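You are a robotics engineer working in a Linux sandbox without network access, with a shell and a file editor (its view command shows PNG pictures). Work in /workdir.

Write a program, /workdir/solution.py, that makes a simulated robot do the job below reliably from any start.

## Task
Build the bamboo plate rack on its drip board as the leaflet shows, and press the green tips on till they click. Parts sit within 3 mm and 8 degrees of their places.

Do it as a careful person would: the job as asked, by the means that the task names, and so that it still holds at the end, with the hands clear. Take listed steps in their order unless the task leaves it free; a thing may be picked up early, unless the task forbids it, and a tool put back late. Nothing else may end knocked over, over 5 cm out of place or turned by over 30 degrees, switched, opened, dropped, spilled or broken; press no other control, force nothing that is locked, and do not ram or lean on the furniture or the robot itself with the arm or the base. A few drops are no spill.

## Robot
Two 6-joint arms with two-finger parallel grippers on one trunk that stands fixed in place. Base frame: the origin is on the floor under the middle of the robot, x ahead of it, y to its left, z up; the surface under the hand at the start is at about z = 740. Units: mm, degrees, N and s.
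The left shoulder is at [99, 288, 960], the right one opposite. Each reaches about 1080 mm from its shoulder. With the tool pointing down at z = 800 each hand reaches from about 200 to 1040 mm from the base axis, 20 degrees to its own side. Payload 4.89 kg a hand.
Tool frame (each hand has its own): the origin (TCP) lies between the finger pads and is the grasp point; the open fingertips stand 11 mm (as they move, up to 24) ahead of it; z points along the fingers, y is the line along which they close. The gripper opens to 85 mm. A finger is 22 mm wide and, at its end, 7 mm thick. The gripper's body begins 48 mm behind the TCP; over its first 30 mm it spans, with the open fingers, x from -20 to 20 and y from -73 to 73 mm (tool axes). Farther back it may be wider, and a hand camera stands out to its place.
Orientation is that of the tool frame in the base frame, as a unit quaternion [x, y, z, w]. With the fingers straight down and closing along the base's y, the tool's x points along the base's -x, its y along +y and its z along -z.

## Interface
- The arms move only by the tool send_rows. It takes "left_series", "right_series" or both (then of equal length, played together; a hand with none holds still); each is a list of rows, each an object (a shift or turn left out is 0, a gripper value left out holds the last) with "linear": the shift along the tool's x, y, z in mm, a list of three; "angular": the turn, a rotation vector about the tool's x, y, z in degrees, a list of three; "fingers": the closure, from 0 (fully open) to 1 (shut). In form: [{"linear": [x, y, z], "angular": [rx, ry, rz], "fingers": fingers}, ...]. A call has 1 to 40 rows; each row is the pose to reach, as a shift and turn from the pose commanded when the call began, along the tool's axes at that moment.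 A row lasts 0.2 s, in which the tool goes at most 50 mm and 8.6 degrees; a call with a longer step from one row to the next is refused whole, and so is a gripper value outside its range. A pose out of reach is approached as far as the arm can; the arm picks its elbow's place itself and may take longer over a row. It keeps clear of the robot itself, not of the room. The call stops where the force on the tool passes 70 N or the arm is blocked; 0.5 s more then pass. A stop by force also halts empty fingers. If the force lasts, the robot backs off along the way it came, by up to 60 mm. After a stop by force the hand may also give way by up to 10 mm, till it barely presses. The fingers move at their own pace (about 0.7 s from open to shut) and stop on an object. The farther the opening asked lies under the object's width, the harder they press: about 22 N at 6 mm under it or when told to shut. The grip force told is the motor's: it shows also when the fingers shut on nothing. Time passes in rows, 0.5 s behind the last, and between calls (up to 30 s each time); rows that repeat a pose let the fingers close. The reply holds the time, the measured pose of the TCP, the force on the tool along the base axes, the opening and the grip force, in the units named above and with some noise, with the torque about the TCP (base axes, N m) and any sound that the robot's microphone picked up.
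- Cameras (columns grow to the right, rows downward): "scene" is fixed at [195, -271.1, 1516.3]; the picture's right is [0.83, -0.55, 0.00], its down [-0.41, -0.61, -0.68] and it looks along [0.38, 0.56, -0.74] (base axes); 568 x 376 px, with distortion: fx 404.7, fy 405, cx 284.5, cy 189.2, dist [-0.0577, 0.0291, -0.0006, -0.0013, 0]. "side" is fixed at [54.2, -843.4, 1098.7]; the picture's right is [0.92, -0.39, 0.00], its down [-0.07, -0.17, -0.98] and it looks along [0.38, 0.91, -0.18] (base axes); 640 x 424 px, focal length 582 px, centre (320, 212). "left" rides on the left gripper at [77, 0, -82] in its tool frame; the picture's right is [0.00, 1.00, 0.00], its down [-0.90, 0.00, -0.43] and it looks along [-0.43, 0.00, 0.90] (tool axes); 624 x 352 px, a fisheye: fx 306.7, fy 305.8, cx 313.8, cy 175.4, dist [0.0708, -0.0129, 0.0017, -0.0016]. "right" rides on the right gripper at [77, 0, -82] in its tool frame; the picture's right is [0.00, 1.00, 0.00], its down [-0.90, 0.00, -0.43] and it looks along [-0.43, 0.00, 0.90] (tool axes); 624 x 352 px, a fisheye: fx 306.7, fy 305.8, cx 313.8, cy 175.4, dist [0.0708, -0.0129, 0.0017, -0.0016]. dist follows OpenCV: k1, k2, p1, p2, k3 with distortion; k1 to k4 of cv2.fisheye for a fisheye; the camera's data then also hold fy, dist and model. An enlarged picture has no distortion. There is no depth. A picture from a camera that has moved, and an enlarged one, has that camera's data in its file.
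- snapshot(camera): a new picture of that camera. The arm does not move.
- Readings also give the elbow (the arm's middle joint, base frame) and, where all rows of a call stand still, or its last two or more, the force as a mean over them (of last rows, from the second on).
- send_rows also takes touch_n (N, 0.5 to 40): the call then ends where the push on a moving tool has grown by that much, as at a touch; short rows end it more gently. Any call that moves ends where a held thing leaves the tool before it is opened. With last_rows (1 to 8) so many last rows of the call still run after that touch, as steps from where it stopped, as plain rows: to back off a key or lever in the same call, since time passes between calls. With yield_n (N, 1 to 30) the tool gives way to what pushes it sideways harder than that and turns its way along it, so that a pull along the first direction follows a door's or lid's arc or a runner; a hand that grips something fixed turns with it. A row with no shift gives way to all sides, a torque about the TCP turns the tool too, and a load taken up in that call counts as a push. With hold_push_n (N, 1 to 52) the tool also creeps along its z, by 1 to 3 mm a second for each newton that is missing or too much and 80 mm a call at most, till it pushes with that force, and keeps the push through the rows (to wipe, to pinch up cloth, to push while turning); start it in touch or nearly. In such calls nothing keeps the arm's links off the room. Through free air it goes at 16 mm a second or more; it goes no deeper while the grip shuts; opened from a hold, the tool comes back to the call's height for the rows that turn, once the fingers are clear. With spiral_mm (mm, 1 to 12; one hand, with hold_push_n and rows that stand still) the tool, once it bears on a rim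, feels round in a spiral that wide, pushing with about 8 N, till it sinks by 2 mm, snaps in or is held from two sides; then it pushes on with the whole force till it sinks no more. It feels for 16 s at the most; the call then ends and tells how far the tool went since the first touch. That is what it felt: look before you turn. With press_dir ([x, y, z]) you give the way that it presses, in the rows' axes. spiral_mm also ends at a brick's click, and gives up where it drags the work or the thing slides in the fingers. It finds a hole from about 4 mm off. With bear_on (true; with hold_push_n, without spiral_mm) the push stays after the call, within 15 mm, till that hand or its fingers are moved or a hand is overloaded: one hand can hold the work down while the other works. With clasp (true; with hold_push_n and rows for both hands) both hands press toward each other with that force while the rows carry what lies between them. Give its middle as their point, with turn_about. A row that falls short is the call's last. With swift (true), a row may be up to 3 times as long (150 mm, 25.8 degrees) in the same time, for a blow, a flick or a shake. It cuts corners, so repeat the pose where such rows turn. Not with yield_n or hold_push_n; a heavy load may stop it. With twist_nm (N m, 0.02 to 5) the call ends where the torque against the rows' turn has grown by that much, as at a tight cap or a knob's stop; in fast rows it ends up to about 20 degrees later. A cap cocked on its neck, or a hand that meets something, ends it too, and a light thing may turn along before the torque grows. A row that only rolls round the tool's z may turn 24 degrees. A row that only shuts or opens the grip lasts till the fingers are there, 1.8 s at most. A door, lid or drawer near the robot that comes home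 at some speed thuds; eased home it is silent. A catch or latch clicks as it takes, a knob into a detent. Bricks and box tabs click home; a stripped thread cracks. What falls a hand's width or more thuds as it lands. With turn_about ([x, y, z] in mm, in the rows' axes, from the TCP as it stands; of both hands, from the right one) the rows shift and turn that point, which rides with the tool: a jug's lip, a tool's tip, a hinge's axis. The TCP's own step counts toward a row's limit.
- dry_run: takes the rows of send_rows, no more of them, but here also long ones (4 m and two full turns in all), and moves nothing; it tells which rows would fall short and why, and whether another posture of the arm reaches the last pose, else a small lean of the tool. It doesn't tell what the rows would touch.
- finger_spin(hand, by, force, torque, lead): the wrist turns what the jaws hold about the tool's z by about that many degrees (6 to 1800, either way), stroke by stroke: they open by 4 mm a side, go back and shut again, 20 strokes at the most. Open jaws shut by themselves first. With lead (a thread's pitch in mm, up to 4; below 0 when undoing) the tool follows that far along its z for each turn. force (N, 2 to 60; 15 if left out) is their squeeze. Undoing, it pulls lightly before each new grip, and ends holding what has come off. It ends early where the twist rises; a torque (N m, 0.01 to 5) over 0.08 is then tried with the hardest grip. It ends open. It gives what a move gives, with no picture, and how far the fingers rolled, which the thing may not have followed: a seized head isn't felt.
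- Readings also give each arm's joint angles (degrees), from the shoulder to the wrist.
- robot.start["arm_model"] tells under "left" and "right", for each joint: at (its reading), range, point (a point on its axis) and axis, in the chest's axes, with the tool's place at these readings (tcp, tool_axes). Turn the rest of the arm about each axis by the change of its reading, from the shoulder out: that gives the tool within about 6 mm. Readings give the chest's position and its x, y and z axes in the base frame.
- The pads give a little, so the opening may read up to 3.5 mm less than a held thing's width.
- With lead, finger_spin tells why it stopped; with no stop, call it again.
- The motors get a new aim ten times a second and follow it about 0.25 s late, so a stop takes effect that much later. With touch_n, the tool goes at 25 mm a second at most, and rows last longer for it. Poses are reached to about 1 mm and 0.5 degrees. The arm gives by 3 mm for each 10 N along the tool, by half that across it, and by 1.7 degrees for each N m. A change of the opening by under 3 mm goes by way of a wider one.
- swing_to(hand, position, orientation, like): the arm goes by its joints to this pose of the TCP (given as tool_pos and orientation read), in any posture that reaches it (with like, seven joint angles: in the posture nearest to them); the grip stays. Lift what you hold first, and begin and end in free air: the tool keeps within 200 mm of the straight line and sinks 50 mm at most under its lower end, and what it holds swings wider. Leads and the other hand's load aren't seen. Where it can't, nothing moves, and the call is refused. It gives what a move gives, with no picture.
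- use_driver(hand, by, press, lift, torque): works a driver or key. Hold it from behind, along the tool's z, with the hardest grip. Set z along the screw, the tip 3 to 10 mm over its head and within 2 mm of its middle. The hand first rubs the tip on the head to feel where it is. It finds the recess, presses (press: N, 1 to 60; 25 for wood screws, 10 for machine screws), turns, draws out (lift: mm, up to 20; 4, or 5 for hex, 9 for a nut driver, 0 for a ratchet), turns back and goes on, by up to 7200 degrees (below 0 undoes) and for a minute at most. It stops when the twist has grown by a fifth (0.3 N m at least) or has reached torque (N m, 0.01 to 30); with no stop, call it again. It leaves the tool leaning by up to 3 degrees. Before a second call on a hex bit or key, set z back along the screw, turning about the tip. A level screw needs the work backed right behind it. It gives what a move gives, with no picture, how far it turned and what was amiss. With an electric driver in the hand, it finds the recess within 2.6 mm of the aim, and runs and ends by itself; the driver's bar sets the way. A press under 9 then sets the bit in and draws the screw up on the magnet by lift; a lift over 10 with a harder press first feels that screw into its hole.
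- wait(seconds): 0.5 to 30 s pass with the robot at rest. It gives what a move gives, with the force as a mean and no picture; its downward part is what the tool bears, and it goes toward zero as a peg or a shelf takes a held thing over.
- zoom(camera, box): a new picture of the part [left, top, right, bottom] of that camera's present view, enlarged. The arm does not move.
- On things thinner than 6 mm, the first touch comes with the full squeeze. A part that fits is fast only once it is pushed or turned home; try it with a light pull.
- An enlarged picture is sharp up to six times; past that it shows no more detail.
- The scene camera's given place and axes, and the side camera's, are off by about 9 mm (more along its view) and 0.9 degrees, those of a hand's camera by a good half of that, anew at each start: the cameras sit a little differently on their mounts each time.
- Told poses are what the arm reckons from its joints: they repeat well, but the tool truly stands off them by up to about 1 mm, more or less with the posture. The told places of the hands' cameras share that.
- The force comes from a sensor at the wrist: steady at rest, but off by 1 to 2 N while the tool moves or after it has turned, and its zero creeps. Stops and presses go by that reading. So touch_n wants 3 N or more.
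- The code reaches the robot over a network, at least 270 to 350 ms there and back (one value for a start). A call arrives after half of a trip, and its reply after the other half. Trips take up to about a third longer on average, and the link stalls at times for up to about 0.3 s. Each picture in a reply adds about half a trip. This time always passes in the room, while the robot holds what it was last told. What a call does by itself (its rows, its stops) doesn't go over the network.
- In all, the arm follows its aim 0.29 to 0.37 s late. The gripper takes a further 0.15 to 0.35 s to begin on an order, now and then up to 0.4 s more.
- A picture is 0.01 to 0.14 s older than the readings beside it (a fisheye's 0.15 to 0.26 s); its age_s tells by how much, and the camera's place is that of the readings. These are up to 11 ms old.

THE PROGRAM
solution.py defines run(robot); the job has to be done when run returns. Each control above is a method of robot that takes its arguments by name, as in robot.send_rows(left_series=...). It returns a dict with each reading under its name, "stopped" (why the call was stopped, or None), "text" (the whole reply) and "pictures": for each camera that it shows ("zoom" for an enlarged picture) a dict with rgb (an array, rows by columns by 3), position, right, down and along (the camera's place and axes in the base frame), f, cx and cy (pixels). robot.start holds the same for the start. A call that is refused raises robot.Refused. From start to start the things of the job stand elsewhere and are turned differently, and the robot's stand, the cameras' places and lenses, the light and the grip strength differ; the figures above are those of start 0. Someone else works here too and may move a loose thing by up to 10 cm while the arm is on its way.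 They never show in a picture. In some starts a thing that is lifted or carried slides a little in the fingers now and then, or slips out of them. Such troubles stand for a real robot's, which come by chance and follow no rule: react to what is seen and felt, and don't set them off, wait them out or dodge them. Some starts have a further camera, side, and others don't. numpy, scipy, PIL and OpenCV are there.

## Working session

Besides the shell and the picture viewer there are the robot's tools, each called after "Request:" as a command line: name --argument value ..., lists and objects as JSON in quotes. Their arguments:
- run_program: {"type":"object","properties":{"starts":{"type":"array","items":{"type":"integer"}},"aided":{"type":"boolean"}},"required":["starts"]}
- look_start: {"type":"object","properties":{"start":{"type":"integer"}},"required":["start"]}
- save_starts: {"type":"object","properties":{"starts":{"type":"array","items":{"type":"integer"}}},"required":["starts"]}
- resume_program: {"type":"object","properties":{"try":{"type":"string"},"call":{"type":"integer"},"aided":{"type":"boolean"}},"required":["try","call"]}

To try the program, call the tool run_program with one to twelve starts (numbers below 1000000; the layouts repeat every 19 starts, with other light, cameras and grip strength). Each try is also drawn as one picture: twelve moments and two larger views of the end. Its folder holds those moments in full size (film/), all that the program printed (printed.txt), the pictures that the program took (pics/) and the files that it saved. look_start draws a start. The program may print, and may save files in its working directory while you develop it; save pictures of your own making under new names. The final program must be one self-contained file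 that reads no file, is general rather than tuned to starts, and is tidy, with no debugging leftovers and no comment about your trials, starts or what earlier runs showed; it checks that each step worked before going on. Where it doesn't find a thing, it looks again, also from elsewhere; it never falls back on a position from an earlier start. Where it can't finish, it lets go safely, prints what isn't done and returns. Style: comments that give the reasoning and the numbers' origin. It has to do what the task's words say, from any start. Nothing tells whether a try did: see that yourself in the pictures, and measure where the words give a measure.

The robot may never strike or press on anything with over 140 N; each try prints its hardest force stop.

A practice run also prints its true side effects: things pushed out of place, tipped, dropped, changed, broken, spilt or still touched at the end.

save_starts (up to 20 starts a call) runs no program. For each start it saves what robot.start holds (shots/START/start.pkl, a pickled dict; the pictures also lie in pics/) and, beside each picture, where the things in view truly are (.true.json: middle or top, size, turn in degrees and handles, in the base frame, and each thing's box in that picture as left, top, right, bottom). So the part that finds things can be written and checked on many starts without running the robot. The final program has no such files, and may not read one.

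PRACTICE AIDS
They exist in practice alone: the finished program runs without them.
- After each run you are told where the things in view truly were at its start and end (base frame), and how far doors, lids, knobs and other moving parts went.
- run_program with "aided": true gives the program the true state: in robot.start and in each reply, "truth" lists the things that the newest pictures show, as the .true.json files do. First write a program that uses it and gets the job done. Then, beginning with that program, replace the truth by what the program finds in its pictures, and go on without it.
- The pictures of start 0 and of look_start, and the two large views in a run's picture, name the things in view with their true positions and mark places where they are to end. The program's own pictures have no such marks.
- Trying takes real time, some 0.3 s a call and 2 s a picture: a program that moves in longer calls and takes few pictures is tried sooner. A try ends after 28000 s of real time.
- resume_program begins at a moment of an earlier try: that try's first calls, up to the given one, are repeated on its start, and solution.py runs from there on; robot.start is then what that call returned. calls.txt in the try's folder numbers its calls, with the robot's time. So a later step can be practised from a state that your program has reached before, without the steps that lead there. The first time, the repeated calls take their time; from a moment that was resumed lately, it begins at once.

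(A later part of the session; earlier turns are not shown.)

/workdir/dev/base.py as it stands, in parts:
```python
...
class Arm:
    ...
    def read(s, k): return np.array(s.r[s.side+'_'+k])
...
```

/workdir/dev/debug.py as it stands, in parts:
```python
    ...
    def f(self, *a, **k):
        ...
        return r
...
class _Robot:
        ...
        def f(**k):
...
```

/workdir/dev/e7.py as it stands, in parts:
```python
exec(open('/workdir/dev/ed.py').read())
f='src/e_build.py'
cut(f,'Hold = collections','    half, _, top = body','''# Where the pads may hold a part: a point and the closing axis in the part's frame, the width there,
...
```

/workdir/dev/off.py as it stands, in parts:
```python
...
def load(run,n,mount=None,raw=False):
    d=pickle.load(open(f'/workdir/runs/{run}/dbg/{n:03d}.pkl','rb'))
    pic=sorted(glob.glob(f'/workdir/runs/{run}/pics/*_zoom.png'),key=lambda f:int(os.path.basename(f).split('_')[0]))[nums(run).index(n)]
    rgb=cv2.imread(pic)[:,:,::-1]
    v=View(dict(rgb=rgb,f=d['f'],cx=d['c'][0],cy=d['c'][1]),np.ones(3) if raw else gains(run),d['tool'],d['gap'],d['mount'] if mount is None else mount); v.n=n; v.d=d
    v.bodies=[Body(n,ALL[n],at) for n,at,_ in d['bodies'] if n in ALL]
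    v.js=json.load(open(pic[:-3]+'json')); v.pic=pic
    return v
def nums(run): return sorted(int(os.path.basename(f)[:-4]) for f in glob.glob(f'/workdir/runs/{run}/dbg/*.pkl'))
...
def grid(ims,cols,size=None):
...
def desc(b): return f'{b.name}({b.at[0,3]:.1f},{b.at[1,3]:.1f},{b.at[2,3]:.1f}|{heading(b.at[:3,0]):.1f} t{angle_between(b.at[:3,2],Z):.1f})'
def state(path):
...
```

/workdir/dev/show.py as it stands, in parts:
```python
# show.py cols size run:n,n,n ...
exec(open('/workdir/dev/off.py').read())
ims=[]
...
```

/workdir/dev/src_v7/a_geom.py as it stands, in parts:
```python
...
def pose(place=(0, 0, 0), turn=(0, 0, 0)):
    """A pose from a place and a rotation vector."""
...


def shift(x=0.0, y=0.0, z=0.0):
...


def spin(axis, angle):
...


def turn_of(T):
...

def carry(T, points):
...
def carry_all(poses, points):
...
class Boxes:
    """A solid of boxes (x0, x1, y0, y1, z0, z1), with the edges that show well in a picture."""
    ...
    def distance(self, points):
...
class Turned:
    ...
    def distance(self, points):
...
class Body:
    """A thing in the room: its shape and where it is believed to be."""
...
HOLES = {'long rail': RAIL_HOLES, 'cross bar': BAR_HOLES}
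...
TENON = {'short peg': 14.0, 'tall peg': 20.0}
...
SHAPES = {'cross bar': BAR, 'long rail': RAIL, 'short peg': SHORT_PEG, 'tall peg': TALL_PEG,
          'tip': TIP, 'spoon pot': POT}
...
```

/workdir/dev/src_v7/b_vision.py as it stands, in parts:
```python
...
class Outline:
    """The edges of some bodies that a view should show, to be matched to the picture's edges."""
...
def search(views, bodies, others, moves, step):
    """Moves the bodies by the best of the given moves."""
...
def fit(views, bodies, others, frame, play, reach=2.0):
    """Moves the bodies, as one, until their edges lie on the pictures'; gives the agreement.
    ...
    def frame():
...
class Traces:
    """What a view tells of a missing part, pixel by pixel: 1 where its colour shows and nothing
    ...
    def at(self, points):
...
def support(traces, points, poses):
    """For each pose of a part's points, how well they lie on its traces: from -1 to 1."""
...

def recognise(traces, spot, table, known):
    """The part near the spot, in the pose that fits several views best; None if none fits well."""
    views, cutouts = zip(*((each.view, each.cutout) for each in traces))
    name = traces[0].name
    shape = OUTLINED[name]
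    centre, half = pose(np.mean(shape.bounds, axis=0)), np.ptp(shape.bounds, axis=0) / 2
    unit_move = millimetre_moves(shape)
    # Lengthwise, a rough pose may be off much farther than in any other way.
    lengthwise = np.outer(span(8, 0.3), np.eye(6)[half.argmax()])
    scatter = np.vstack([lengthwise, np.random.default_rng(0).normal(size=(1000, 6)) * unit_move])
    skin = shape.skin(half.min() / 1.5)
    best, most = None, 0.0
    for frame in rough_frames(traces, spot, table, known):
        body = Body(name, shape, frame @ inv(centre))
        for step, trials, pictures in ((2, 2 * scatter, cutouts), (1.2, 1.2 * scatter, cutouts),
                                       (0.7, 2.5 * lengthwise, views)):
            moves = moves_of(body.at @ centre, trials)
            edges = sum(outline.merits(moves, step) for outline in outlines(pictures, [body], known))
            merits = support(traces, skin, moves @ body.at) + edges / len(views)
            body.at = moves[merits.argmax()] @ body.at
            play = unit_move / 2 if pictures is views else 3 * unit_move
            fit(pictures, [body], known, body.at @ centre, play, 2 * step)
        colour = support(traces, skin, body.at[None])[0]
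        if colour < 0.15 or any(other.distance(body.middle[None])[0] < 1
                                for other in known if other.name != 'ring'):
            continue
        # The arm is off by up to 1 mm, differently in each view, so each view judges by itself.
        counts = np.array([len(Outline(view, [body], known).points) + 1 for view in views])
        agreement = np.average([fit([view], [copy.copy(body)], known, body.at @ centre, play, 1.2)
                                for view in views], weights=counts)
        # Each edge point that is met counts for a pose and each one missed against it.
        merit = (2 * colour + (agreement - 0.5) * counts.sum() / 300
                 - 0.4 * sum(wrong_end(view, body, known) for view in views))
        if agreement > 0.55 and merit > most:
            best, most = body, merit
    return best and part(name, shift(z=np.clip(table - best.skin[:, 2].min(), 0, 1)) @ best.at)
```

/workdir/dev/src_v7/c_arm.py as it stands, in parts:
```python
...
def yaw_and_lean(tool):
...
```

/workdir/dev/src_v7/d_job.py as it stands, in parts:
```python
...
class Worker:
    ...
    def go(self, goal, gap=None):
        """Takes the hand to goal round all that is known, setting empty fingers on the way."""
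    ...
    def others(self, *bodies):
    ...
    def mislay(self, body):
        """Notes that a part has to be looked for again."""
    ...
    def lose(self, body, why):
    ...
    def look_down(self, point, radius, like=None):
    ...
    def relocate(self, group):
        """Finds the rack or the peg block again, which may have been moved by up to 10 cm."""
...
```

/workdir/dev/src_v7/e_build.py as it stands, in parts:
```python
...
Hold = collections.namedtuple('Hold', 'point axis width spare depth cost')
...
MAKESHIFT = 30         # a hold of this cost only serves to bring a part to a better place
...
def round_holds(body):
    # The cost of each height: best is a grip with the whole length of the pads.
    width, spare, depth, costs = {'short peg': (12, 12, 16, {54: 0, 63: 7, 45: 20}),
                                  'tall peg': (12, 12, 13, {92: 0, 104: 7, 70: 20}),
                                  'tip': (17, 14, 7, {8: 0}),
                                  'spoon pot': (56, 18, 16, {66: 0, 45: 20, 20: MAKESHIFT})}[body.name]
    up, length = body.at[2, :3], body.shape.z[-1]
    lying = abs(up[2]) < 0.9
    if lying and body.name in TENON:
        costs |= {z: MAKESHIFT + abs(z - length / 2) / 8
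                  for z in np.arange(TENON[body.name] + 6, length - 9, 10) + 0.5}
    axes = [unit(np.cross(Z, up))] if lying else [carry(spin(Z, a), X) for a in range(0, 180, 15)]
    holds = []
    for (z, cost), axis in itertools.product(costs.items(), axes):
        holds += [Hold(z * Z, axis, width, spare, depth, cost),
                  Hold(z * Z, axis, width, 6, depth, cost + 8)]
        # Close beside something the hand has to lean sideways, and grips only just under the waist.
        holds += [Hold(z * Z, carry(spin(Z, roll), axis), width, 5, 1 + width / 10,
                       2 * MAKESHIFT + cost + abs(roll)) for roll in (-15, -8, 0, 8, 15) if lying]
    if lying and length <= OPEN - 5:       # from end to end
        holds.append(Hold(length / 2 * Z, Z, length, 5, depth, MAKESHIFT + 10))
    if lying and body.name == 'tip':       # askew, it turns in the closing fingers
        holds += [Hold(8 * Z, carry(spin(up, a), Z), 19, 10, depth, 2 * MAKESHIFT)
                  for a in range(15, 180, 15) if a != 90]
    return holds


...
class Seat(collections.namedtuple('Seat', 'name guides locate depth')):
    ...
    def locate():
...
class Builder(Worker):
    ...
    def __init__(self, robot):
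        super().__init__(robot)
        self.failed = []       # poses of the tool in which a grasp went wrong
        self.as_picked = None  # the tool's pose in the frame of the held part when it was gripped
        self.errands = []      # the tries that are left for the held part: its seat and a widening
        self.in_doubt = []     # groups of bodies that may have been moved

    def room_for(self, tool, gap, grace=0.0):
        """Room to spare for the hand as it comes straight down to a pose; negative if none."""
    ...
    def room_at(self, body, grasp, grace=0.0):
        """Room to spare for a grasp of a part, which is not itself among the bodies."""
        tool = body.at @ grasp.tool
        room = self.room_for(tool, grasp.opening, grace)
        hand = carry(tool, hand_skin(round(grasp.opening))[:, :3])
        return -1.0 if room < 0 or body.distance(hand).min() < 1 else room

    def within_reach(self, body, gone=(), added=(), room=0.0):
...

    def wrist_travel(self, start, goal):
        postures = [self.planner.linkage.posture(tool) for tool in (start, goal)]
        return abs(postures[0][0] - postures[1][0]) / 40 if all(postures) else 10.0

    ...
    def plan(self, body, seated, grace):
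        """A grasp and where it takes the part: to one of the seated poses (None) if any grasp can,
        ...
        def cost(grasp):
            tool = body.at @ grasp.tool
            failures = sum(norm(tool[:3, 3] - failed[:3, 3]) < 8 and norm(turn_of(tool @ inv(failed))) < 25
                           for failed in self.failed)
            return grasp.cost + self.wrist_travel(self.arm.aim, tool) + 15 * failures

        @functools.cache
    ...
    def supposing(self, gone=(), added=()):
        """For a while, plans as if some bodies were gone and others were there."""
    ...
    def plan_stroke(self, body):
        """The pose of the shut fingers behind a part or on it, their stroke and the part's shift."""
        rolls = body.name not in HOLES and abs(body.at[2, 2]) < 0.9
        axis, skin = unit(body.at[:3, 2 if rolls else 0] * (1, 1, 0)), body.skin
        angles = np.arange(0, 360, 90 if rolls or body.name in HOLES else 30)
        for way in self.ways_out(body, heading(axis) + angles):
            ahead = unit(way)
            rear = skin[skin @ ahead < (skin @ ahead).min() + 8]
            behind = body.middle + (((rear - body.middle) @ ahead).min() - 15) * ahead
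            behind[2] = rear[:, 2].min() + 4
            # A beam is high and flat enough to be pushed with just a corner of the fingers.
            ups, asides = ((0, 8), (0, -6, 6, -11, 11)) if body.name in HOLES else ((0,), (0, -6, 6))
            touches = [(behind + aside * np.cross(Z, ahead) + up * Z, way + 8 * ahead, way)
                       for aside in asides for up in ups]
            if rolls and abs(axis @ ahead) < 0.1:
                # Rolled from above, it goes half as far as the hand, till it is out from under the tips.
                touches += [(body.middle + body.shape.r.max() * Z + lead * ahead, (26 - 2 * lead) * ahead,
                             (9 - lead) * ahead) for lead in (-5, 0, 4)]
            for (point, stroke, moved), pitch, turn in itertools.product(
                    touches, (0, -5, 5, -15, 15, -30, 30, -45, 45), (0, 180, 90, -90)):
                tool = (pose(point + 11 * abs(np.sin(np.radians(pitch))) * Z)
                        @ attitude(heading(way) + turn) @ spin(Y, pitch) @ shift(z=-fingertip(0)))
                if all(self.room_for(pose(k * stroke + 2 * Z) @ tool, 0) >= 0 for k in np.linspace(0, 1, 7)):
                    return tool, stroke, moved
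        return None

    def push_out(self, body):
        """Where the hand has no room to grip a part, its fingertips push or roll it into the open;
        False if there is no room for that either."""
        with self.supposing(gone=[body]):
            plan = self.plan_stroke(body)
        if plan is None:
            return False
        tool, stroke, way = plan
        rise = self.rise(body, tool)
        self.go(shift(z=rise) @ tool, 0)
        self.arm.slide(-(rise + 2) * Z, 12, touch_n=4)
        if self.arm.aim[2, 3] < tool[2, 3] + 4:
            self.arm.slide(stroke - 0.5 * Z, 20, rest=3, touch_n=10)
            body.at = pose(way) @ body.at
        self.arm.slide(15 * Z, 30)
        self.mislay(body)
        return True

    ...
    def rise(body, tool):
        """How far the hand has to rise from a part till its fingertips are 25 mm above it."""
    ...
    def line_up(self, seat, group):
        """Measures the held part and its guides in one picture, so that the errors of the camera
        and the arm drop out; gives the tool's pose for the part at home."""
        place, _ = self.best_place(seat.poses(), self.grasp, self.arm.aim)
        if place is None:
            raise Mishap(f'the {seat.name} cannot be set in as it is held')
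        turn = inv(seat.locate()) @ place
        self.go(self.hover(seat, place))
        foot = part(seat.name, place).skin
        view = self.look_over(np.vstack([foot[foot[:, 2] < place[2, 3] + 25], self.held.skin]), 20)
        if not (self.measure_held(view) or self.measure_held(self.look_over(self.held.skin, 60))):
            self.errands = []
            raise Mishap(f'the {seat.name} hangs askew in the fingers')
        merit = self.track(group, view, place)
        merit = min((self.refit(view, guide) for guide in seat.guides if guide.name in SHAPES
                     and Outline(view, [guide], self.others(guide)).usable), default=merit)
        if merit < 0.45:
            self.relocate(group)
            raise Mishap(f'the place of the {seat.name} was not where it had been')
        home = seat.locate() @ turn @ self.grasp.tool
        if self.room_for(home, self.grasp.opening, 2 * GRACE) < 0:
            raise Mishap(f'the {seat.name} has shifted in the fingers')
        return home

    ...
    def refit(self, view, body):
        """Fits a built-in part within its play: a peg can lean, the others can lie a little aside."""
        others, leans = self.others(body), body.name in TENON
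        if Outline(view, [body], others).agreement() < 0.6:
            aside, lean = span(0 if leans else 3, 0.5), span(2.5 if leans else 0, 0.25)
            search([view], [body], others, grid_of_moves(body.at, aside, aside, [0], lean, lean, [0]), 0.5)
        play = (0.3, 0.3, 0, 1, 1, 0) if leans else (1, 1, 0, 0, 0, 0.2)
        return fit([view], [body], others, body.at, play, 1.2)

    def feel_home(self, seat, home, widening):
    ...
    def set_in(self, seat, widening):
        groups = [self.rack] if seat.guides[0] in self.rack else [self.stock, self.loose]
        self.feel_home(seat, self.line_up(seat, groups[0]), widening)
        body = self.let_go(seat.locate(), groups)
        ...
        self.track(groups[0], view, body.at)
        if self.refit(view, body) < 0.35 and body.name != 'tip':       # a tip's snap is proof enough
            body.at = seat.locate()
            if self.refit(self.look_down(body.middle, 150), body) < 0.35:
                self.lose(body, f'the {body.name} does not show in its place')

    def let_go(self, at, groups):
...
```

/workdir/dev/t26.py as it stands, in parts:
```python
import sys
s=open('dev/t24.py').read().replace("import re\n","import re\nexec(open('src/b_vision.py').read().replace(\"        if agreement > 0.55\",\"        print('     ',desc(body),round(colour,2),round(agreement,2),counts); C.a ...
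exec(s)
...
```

View /tmp/w.png

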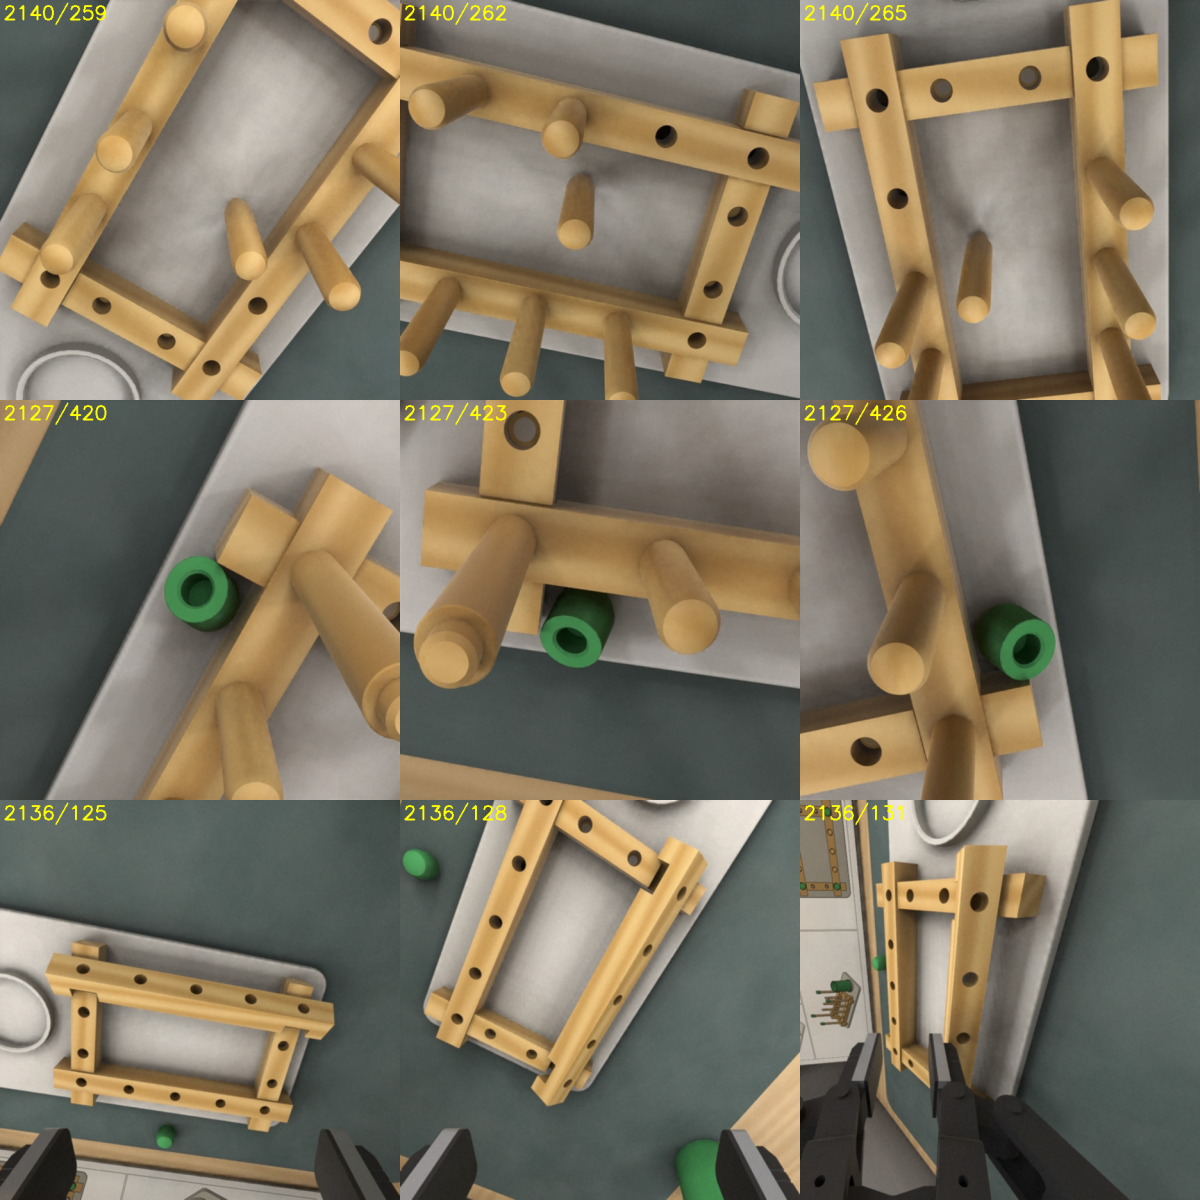

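```bash
cd /workdir && export OMP_NUM_THREADS=1 && sed -n '/call 426/,/call 458/p' runs/024_start2127/log.txt | grep -e '^  . c' -e stroke | cut -c1-220 | head -3; dev/f.sh 024_start2127 | sed -n '/SKIPPED a tip/,$p' | cut -c1-100 | head -12; python3 - <<'E'
import sys; sys.path.insert(0,'dev'); from ed import *
sub('src/e_build.py',[("""        holds += [Hold(8 * Z, carry(spin(up, a), Z), 19, 10, depth, 2 * MAKESHIFT)
                  for a in range(15, 180, 15) if a != 90]
""","""        holds += [Hold(8 * Z, carry(spin(up, a), axes[0]), 19, 10, depth, 2 * MAKESHIFT)
                  for a in range(15, 180, 15)]
"""),("""        return -1.0 if room < 0 or body.distance(hand).min() < 1 else room
""","""        clear = room >= 0 and all(body.distance(hand + up * Z).min() >= 1 for up in (0, 8, 16, 24))
        return room if clear else -1.0
""")])
E
python3 dev/t29.py $(ls runs/024_start2127/dbg/state_*_4[34]*.st | head -1) tip | cut -c1-200 | head -9
cat > dev/t43.py <<'E'
exec(open('/workdir/dev/off.py').read())
r=sys.argv[1]; c=int(sys.argv[2]); name=sys.argv[3]; spot=np.array(eval(sys.argv[4]))
vs=[load(r,k) for k in nums(r) if c-8<k<=c]; known=vs[0].bodies; T=[Traces(v,name,known) for v in vs]
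src=open('src/b_vision.py').read(); s=src[src.index('def recognise'):].replace("        if colour < 0.15","        print(desc(Body(name,shape,frame@inv(centre))),'->',desc(body),'colour',colour)\n        if colour < 0.15").replace("        if agreement > 0.55","        print('  agree',agreement,counts,merit)\n        if agreement > 0.55"); exec(s)
b=recognise(T,spot,vs[0].d['table'],known); print(b and desc(b))
cv2.imwrite('/tmp/w.png',grid([cv2.cvtColor(np.uint8(127+127*t.map),cv2.COLOR_GRAY2BGR) for t in T],3,330))
E
python3 dev/t43.py 024_start2140 265 'short peg' '[659.5, 350.3, 754.6]'
```

```text
  . stroke tip(747.1,193.9,768.3|66.6 t152.4) (array([754.47, 190.63, 795.54]), (np.float64(-24.145265178169293), array([12.27, 27.38, -0.  ])), array([10.64, 23.73,  0.  ]))
  . c428 t1002.6 n18 {'touch_n': 4} p [754.5, 191.0, 793.5] y-24.02 F [0.0, -0.1, -0.5] gap 0.0 
  . c429 t1005.5 n10 {'touch_n': 10} p [764.9, 214.9, 792.9] y-24.02 F [-0.9, 0.0, 0.1] gap 0.0 
SKIPPED a tip could not be set in
ex call 749 False
ex call 773 False
ex call 782 False
ex call 794 False
ex call 824 False
SKIPPED no tip is to be found
DROP spoon pot [652.95 211.98 991.6 ] call 838
ex call 853 spoon pot(592.0,208.0,767.5|101.1 t89.9)
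plan spoon pot(592.0,208.0,767.5|101.1 t89.9) w56 cost 14 yaw -3 lean [ -1. -30.] at [-6.5 -0.  69.7
The rack is built.
tip(750.8,202.1,768.3|66.6 t152.4) mat [624.38 230.53 739.43] 0.02173610490190855 in mat [122.96 -26.89  21.59]
['block(697.0,12.3,739.4|-0.8 t0.0)']
   -1.3 -1.0 19 29 10.0 21.0 [-11.  28.   0.] [('cross bar', -1.3), ('long rail', -0.6)] []
   -2.1 -1.0 19 29 9.0 21.0 [-7. 19.  0.] [('tall peg', -2.1)] []
   -3.1 -1.0 19 29 3.0 -9.0 [ 5. 30. -0.] [('cross bar', -3.1)] []
   -3.9 -1.0 17 22 0.0 -39.0 [13. 28. -0.] [('cross bar', -3.8), ('long rail', -2.2), ('tall peg', -3.9)] []
   -4.0 -1.0 19 29 5.0 6.0 [-1. 10.  0.] [('cross bar', -4.0)] []
   -4.0 -1.0 19 29 5.0 -174.0 [-1. 10.  0.] [('cross bar', -4.0), ('tall peg', -3.0)] []
   -4.1 -1.0 19 29 7.0 6.0 [-2. 20.  0.] [('cross bar', -4.1)] []
short peg(648.7,339.5,769.4|179.3 t2.4) -> short peg(647.9,340.1,780.4|-154.9 t1.7) colour 0.22646086
  agree 0.39393048018779014 [109 109 115] 0.3351845513674406
short peg(645.4,340.0,849.4|-0.7 t177.6) -> short peg(647.9,340.5,833.3|-4.3 t177.2) colour 0.13997313
None
```

View /tmp/w.png

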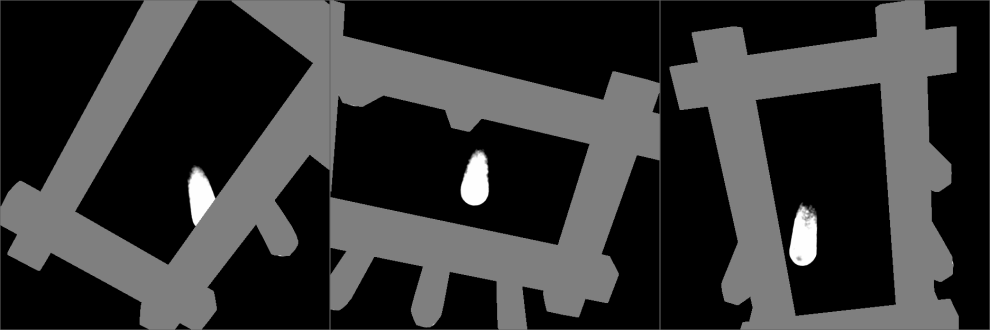

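```bash
cd /workdir && export OMP_NUM_THREADS=1 && python3 - <<'E'
import sys; sys.path.insert(0,'dev'); from ed import *
sub('src/b_vision.py',[("""            merits = support(traces, skin, moves @ body.at) + edges / len(views)
            body.at = moves[merits.argmax()] @ body.at
""","""            # An end that lies in shadow leaves no trace, but the part cannot hang in the air.
            poses = moves @ body.at
            afloat = np.min([other.distance(carry_all(poses, skin)).min(1) for other in nearby], axis=0)
            merits = support(traces, skin, poses) + edges / len(views) - np.maximum(afloat, 2) / 40
            body.at = poses[merits.argmax()]
"""),("""        body = Body(name, shape, frame @ inv(centre))
        for step""","""        body = Body(name, shape, frame @ inv(centre))
        nearby = sorted(known, key=lambda other: other.distance(body.skin, 99.0).min())[:5]
        for step""")])
sub('src/e_build.py',[("""axes[0]), 19, 10, depth, 2 * MAKESHIFT)
                  for a in range(15, 180, 15)]
""","""axes[0]), 19, spare, depth, 2 * MAKESHIFT + more)
                  for a in range(15, 180, 15) for spare, more in ((10, 0), (5, 8))]
"""),("""            ups, asides = ((0, 8), (0, -6, 6, -11, 11)) if body.name in HOLES else ((0,), (0, -6, 6))
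            touches = [(behind + aside * np.cross(Z, ahead) + up * Z, way + 8 * ahead, way)
                       for aside in asides for up in ups]
""","""            ups, most = ((0, 8), 11) if body.name in HOLES else ((0,), 9)
            touches = [(behind + aside * np.cross(Z, ahead) + up * Z, way + 8 * ahead, way)
                       for aside in (0, -6, 6, -most, most) for up in ups]
"""),("for lead in (-5, 0, 4)]","for lead in (-5, 0, 4, 7)]"),
("""                if all(self.room_for(pose(k * stroke + 2 * Z) @ tool, 0) >= 0 for k in np.linspace(0, 1, 7)):
""","""                if not self.failures(tool) and all(self.room_for(pose(k * stroke + 2 * Z) @ tool, 0) >= 0
                                                   for k in np.linspace(0, 1, 7)):
"""),("""            failures = sum(norm(tool[:3, 3] - failed[:3, 3]) < 8 and norm(turn_of(tool @ inv(failed))) < 25
                           for failed in self.failed)
            return grasp.cost + self.wrist_travel(self.arm.aim, tool) + 15 * failures
""","""            return grasp.cost + self.wrist_travel(self.arm.aim, tool) + 15 * self.failures(tool)
"""),("""    def wrist_travel(self""",'''    def failures(self, tool):
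        return sum(norm(tool[:3, 3] - failed[:3, 3]) < 8 and norm(turn_of(tool @ inv(failed))) < 25
                   for failed in self.failed)

    def wrist_travel(self'''),
("        rise = self.rise(body, tool)\n        self.go(shift(z=rise) @ tool, 0)\n","        self.failed.append(tool)       # should the part stay where it is, another stroke is tried\n        rise = self.rise(body, tool)\n        self.go(shift(z=rise) @ tool, 0)\n"),
("poses of the tool in which a grasp went wrong","poses of the tool in which a grasp or a push went wrong"),
("""        merit = min((self.refit(view, guide) for guide in seat.guides if guide.name in SHAPES
                     and Outline(view, [guide], self.others(guide)).usable), default=merit)
        if merit < 0.45:
            self.relocate(group)
            raise""","""        merits = {guide: self.refit(view, guide) for guide in seat.guides
                  if guide.name in SHAPES and Outline(view, [guide], self.others(guide)).usable}
        if min(merits.values(), default=merit) < 0.45:
            # First the whole group is looked for; if that has not helped, the guide has come out.
            self.in_doubt = [group]
            if merits and not self.errands:
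                self.mislay(min(merits, key=merits.get))
            raise"""),
("""        others, leans = self.others(body), body.name in TENON
""","""        others, leans, before = self.others(body), body.name in TENON, body.at
"""),("""        return fit([view], [body], others, body.at, play, 1.2)
""","""        merit = fit([view], [body], others, body.at, play, 1.2)
        if merit < 0.45:
            body.at = before
        return merit
"""),("""        if self.refit(view, body) < 0.35 and body.name != 'tip':       # a tip's snap is proof enough
            body.at = seat.locate()
            if self.refit(self.look_down(body.middle, 150), body) < 0.35:
                self.lose(body, f'the {body.name} does not show in its place')
""","""        if (self.refit(view, body) < 0.35 and body.name != 'tip'       # a tip's snap is proof enough
                and self.refit(self.look_down(body.middle, 150), body) < 0.35):
            self.lose(body, f'the {body.name} does not show in its place')
""")])
sub('dev/off.py',[("    v.js=json","    if d['mat'] is not None: v.bodies.insert(0,Body('room',Boxes([(-450,400,-1500,330,-60,-1.5)]),d['mat']))\n    v.js=json")])
E
python3 dev/t43.py 024_start2140 265 'short peg' '[659.5, 350.3, 754.6]'
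cat > dev/t44.py <<'E'
# what can be done for the part found by an examine call
import sys; av=sys.argv; exec(open('/workdir/dev/off.py').read())
r,c,name=av[1],int(av[2]),av[3]
import re; spot=np.array(eval(re.search(r'examine [a-z ]+ (\[.*?\]) call %d '%c,open(f'runs/{r}/log.txt').read())[1]))
B=state(max((f for f in glob.glob(f'runs/{r}/dbg/state_*.st') if int(f[:-3].split('_')[-1])<c),key=lambda f:int(f[:-3].split('_')[-1])))
vs=[load(r,k) for k in nums(r) if c-8<k<=c]
b=recognise([Traces(v,name,B.bodies) for v in vs],spot,B.table,B.bodies); print(desc(b),b.at[:3,2]); B.loose.insert(0,b); B.bodies.append(b)
for g in (0,1.05):
    t=time.time(); p=B.plan(b,[],g); print('plan',g,p and (p[0].cost,yaw_and_lean(b.at@p[0].tool)),round(time.time()-t))
with B.supposing(gone=[b]): t=time.time(); p=B.plan_stroke(b); print('stroke',p and (p[0][:3,3],yaw_and_lean(p[0]),p[1]),round(time.time()-t))
E
grep -m2 'examine short' runs/024_start2130/log.txt; python3 dev/t44.py 024_start2127 426 tip & python3 dev/t44.py 024_start2136 128 'long rail'; wait
```

```text
short peg(648.7,339.5,769.4|179.3 t2.4) -> short peg(645.3,341.8,750.7|-167.6 t2.5) colour 0.08617113
short peg(645.4,340.0,849.4|-0.7 t177.6) -> short peg(648.9,338.3,830.8|-6.0 t175.0) colour 0.11109697
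None
  . examine short peg [654.8, 67.2, 755.0] call 176 short peg(611.0,64.1,746.5|-89.9 t89.9)
  . examine short peg [647.6, 67.8, 755.0] call 261 short peg(610.9,64.2,746.7|-86.2 t89.9)
tip(747.2,193.9,768.4|176.9 t152.5) [-0.42  0.19 -0.89]
plan 0 None 10
plan 1.05 None 10
stroke (array([754.48, 190.62, 795.56]), (np.float64(-24.24641310040876), array([12.32, 27.35, -0.  ])), array([10.68, 23.71,  0.  ])) 5
long rail(636.8,318.8,768.7|90.1 t52.0) [-0.79 -0.    0.62]
plan 0 (89.0, (np.float64(-94.74812237136005), array([30.43, 16.39, -0.  ]))) 12
plan 1.05 (89.0, (np.float64(-94.74812237136005), array([30.43, 16.39, -0.  ]))) 13
stroke (array([628.37, 193.88, 791.56]), (np.float64(-89.89777022661463), array([30.  ,  0.05, -0.  ])), array([-0.05, 26.  ,  0.  ])) 1
```

```bash
cd /workdir && ls dev runs | head -150 && wc -l src/*.py
```

```text
dev:
base.py
beams.py
build.sh
cal0.py
cal1.py
cal_s0.npy
debug.py
drop.py
dump.py
e1.py
e2.py
e3.py
e4.py
e5.py
e6.py
e7.py
ed.py
ends.py
exp1.py
f.sh
lg.sh
lint.py
m0.png
m1.png
meas.py
mock.py
mock2.py
mock3.py
mock4.py
mock5.py
mock6.py
mont.py
off.py
s
show.py
src_v1
src_v2
src_v3
src_v4
src_v5
src_v6
src_v7
stop4.py
t.png
t1.py
t10.py
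t11.py
t12.py
t13.py
t14.py
t15.py
t16.py
t17.py
t18.py
t19.py
t2.png
t2.py
t20.py
t21.py
t22.py
t23.py
t24.py
t25.py
t26.py
t27.py
t28.py
t29.py
t3.py
t30.py
t31.py
t32.py
t33.py
t34.py
t35.py
t36.py
t37.py
t38.py
t39.py
t4.py
t40.py
t41.py
t42.py
t43.py
t44.py
t5.py
t6.py
t7.py
t8.py
t9.py
tile.py
tr.py
tr2.py
two.py
v1.py
v2.py
x.py

runs:
002_start0
003_start0
004_start0
005_start0
006_start0
006_start10
006_start12
006_start2
006_start4
006_start6
007_start16
008_start9
009_start9
010_start28
010_start47
011_start16
011_start28
012_start28
013_start16
013_start28
014_start114
014_start115
014_start118
014_start120
014_start126
014_start9
016_start133
016_start134
016_start140
016_start145
017_start134
017_start135
017_start136
017_start137
017_start139
017_start140
017_start141
017_start143
019_start154
019_start155
019_start157
019_start160
019_start163
019_start165
019_start166
019_start167
019_start169
019_start170
020_start171
020_start174
020_start176
   322 src/a_geom.py
   520 src/b_vision.py
   228 src/c_arm.py
   350 src/d_job.py
   682 src/e_build.py
  2102 total
```

```bash
cd /workdir && for f in a_geom b_vision c_arm d_job e_build; do diff -u dev/src_v7/$f.py src/$f.py; done
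```

```text
--- dev/src_v7/b_vision.py	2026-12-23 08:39:52.823951751 +0000
+++ src/b_vision.py	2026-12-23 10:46:41.195952259 +0000
@@ -492,12 +492,16 @@
     best, most = None, 0.0
     for frame in rough_frames(traces, spot, table, known):
         body = Body(name, shape, frame @ inv(centre))
+        nearby = sorted(known, key=lambda other: other.distance(body.skin, 99.0).min())[:5]
         for step, trials, pictures in ((2, 2 * scatter, cutouts), (1.2, 1.2 * scatter, cutouts),
                                        (0.7, 2.5 * lengthwise, views)):
             moves = moves_of(body.at @ centre, trials)
             edges = sum(outline.merits(moves, step) for outline in outlines(pictures, [body], known))
-            merits = support(traces, skin, moves @ body.at) + edges / len(views)
-            body.at = moves[merits.argmax()] @ body.at
+            # An end that lies in shadow leaves no trace, but the part cannot hang in the air.
+            poses = moves @ body.at
+            afloat = np.min([other.distance(carry_all(poses, skin)).min(1) for other in nearby], axis=0)
+            merits = support(traces, skin, poses) + edges / len(views) - np.maximum(afloat, 2) / 40
+            body.at = poses[merits.argmax()]
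             play = unit_move / 2 if pictures is views else 3 * unit_move
             fit(pictures, [body], known, body.at @ centre, play, 2 * step)
         colour = support(traces, skin, body.at[None])[0]
--- dev/src_v7/e_build.py	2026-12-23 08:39:52.824126297 +0000
+++ src/e_build.py	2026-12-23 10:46:41.196366723 +0000
@@ -34,8 +34,8 @@
     if lying and length <= OPEN - 5:       # from end to end
         holds.append(Hold(length / 2 * Z, Z, length, 5, depth, MAKESHIFT + 10))
     if lying and body.name == 'tip':       # askew, it turns in the closing fingers
-        holds += [Hold(8 * Z, carry(spin(up, a), Z), 19, 10, depth, 2 * MAKESHIFT)
-                  for a in range(15, 180, 15) if a != 90]
+        holds += [Hold(8 * Z, carry(spin(up, a), axes[0]), 19, spare, depth, 2 * MAKESHIFT + more)
+                  for a in range(15, 180, 15) for spare, more in ((10, 0), (5, 8))]
     return holds
 
 
@@ -150,7 +150,7 @@
 
     def __init__(self, robot):
         super().__init__(robot)
-        self.failed = []       # poses of the tool in which a grasp went wrong
+        self.failed = []       # poses of the tool in which a grasp or a push went wrong
         self.as_picked = None  # the tool's pose in the frame of the held part when it was gripped
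         self.errands = []      # the tries that are left for the held part: its seat and a widening
         self.in_doubt = []     # groups of bodies that may have been moved
@@ -167,13 +167,18 @@
         tool = body.at @ grasp.tool
         room = self.room_for(tool, grasp.opening, grace)
         hand = carry(tool, hand_skin(round(grasp.opening))[:, :3])
-        return -1.0 if room < 0 or body.distance(hand).min() < 1 else room
+        clear = room >= 0 and all(body.distance(hand + up * Z).min() >= 1 for up in (0, 8, 16, 24))
+        return room if clear else -1.0
 
     def within_reach(self, body, gone=(), added=(), room=0.0):
         """Whether a part could be gripped if some bodies were gone and others were there."""
         with self.supposing([body, *gone], added):
             return any(self.room_at(body, grasp) > room for grasp in grasps_of(body))
 
+    def failures(self, tool):
+        return sum(norm(tool[:3, 3] - failed[:3, 3]) < 8 and norm(turn_of(tool @ inv(failed))) < 25
+                   for failed in self.failed)
+
     def wrist_travel(self, start, goal):
         postures = [self.planner.linkage.posture(tool) for tool in (start, goal)]
         return abs(postures[0][0] - postures[1][0]) / 40 if all(postures) else 10.0
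@@ -222,9 +227,7 @@
         else to a spare place, where it lies clear or better turned. None if it cannot be gripped."""
         def cost(grasp):
             tool = body.at @ grasp.tool
-            failures = sum(norm(tool[:3, 3] - failed[:3, 3]) < 8 and norm(turn_of(tool @ inv(failed))) < 25
-                           for failed in self.failed)
-            return grasp.cost + self.wrist_travel(self.arm.aim, tool) + 15 * failures
+            return grasp.cost + self.wrist_travel(self.arm.aim, tool) + 15 * self.failures(tool)
 
         @functools.cache
         def room_at_part(k):
@@ -285,18 +288,19 @@
             behind = body.middle + (((rear - body.middle) @ ahead).min() - 15) * ahead
             behind[2] = rear[:, 2].min() + 4
             # A beam is high and flat enough to be pushed with just a corner of the fingers.
-            ups, asides = ((0, 8), (0, -6, 6, -11, 11)) if body.name in HOLES else ((0,), (0, -6, 6))
+            ups, most = ((0, 8), 11) if body.name in HOLES else ((0,), 9)
             touches = [(behind + aside * np.cross(Z, ahead) + up * Z, way + 8 * ahead, way)
-                       for aside in asides for up in ups]
+                       for aside in (0, -6, 6, -most, most) for up in ups]
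             if rolls and abs(axis @ ahead) < 0.1:
                 # Rolled from above, it goes half as far as the hand, till it is out from under the tips.
                 touches += [(body.middle + body.shape.r.max() * Z + lead * ahead, (26 - 2 * lead) * ahead,
-                             (9 - lead) * ahead) for lead in (-5, 0, 4)]
+                             (9 - lead) * ahead) for lead in (-5, 0, 4, 7)]
             for (point, stroke, moved), pitch, turn in itertools.product(
                     touches, (0, -5, 5, -15, 15, -30, 30, -45, 45), (0, 180, 90, -90)):
                 tool = (pose(point + 11 * abs(np.sin(np.radians(pitch))) * Z)
                         @ attitude(heading(way) + turn) @ spin(Y, pitch) @ shift(z=-fingertip(0)))
-                if all(self.room_for(pose(k * stroke + 2 * Z) @ tool, 0) >= 0 for k in np.linspace(0, 1, 7)):
+                if not self.failures(tool) and all(self.room_for(pose(k * stroke + 2 * Z) @ tool, 0) >= 0
+                                                   for k in np.linspace(0, 1, 7)):
                     return tool, stroke, moved
         return None
 
@@ -308,6 +312,7 @@
         if plan is None:
             return False
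         tool, stroke, way = plan
+        self.failed.append(tool)       # should the part stay where it is, another stroke is tried
         rise = self.rise(body, tool)
         self.go(shift(z=rise) @ tool, 0)
         self.arm.slide(-(rise + 2) * Z, 12, touch_n=4)
@@ -420,10 +425,13 @@
             self.errands = []
             raise Mishap(f'the {seat.name} hangs askew in the fingers')
         merit = self.track(group, view, place)
-        merit = min((self.refit(view, guide) for guide in seat.guides if guide.name in SHAPES
-                     and Outline(view, [guide], self.others(guide)).usable), default=merit)
-        if merit < 0.45:
-            self.relocate(group)
+        merits = {guide: self.refit(view, guide) for guide in seat.guides
+                  if guide.name in SHAPES and Outline(view, [guide], self.others(guide)).usable}
+        if min(merits.values(), default=merit) < 0.45:
+            # First the whole group is looked for; if that has not helped, the guide has come out.
+            self.in_doubt = [group]
+            if merits and not self.errands:
+                self.mislay(min(merits, key=merits.get))
             raise Mishap(f'the place of the {seat.name} was not where it had been')
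         home = seat.locate() @ turn @ self.grasp.tool
         if self.room_for(home, self.grasp.opening, 2 * GRACE) < 0:
@@ -445,12 +453,15 @@
 
     def refit(self, view, body):
         """Fits a built-in part within its play: a peg can lean, the others can lie a little aside."""
-        others, leans = self.others(body), body.name in TENON
+        others, leans, before = self.others(body), body.name in TENON, body.at
         if Outline(view, [body], others).agreement() < 0.6:
             aside, lean = span(0 if leans else 3, 0.5), span(2.5 if leans else 0, 0.25)
             search([view], [body], others, grid_of_moves(body.at, aside, aside, [0], lean, lean, [0]), 0.5)
         play = (0.3, 0.3, 0, 1, 1, 0) if leans else (1, 1, 0, 0, 0, 0.2)
-        return fit([view], [body], others, body.at, play, 1.2)
+        merit = fit([view], [body], others, body.at, play, 1.2)
+        if merit < 0.45:
+            body.at = before
+        return merit
 
     def feel_home(self, seat, home, widening):
         """Lowers the part until it bears. Stopped high, it stands on a rim, and is lifted and tried
@@ -487,10 +498,9 @@
         body = self.let_go(seat.locate(), groups)
         view = self.look_at(body)
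         self.track(groups[0], view, body.at)
-        if self.refit(view, body) < 0.35 and body.name != 'tip':       # a tip's snap is proof enough
-            body.at = seat.locate()
-            if self.refit(self.look_down(body.middle, 150), body) < 0.35:
-                self.lose(body, f'the {body.name} does not show in its place')
+        if (self.refit(view, body) < 0.35 and body.name != 'tip'       # a tip's snap is proof enough
+                and self.refit(self.look_down(body.middle, 150), body) < 0.35):
+            self.lose(body, f'the {body.name} does not show in its place')
 
     def let_go(self, at, groups):
         body, self.held = part(self.held.name, at), None
```

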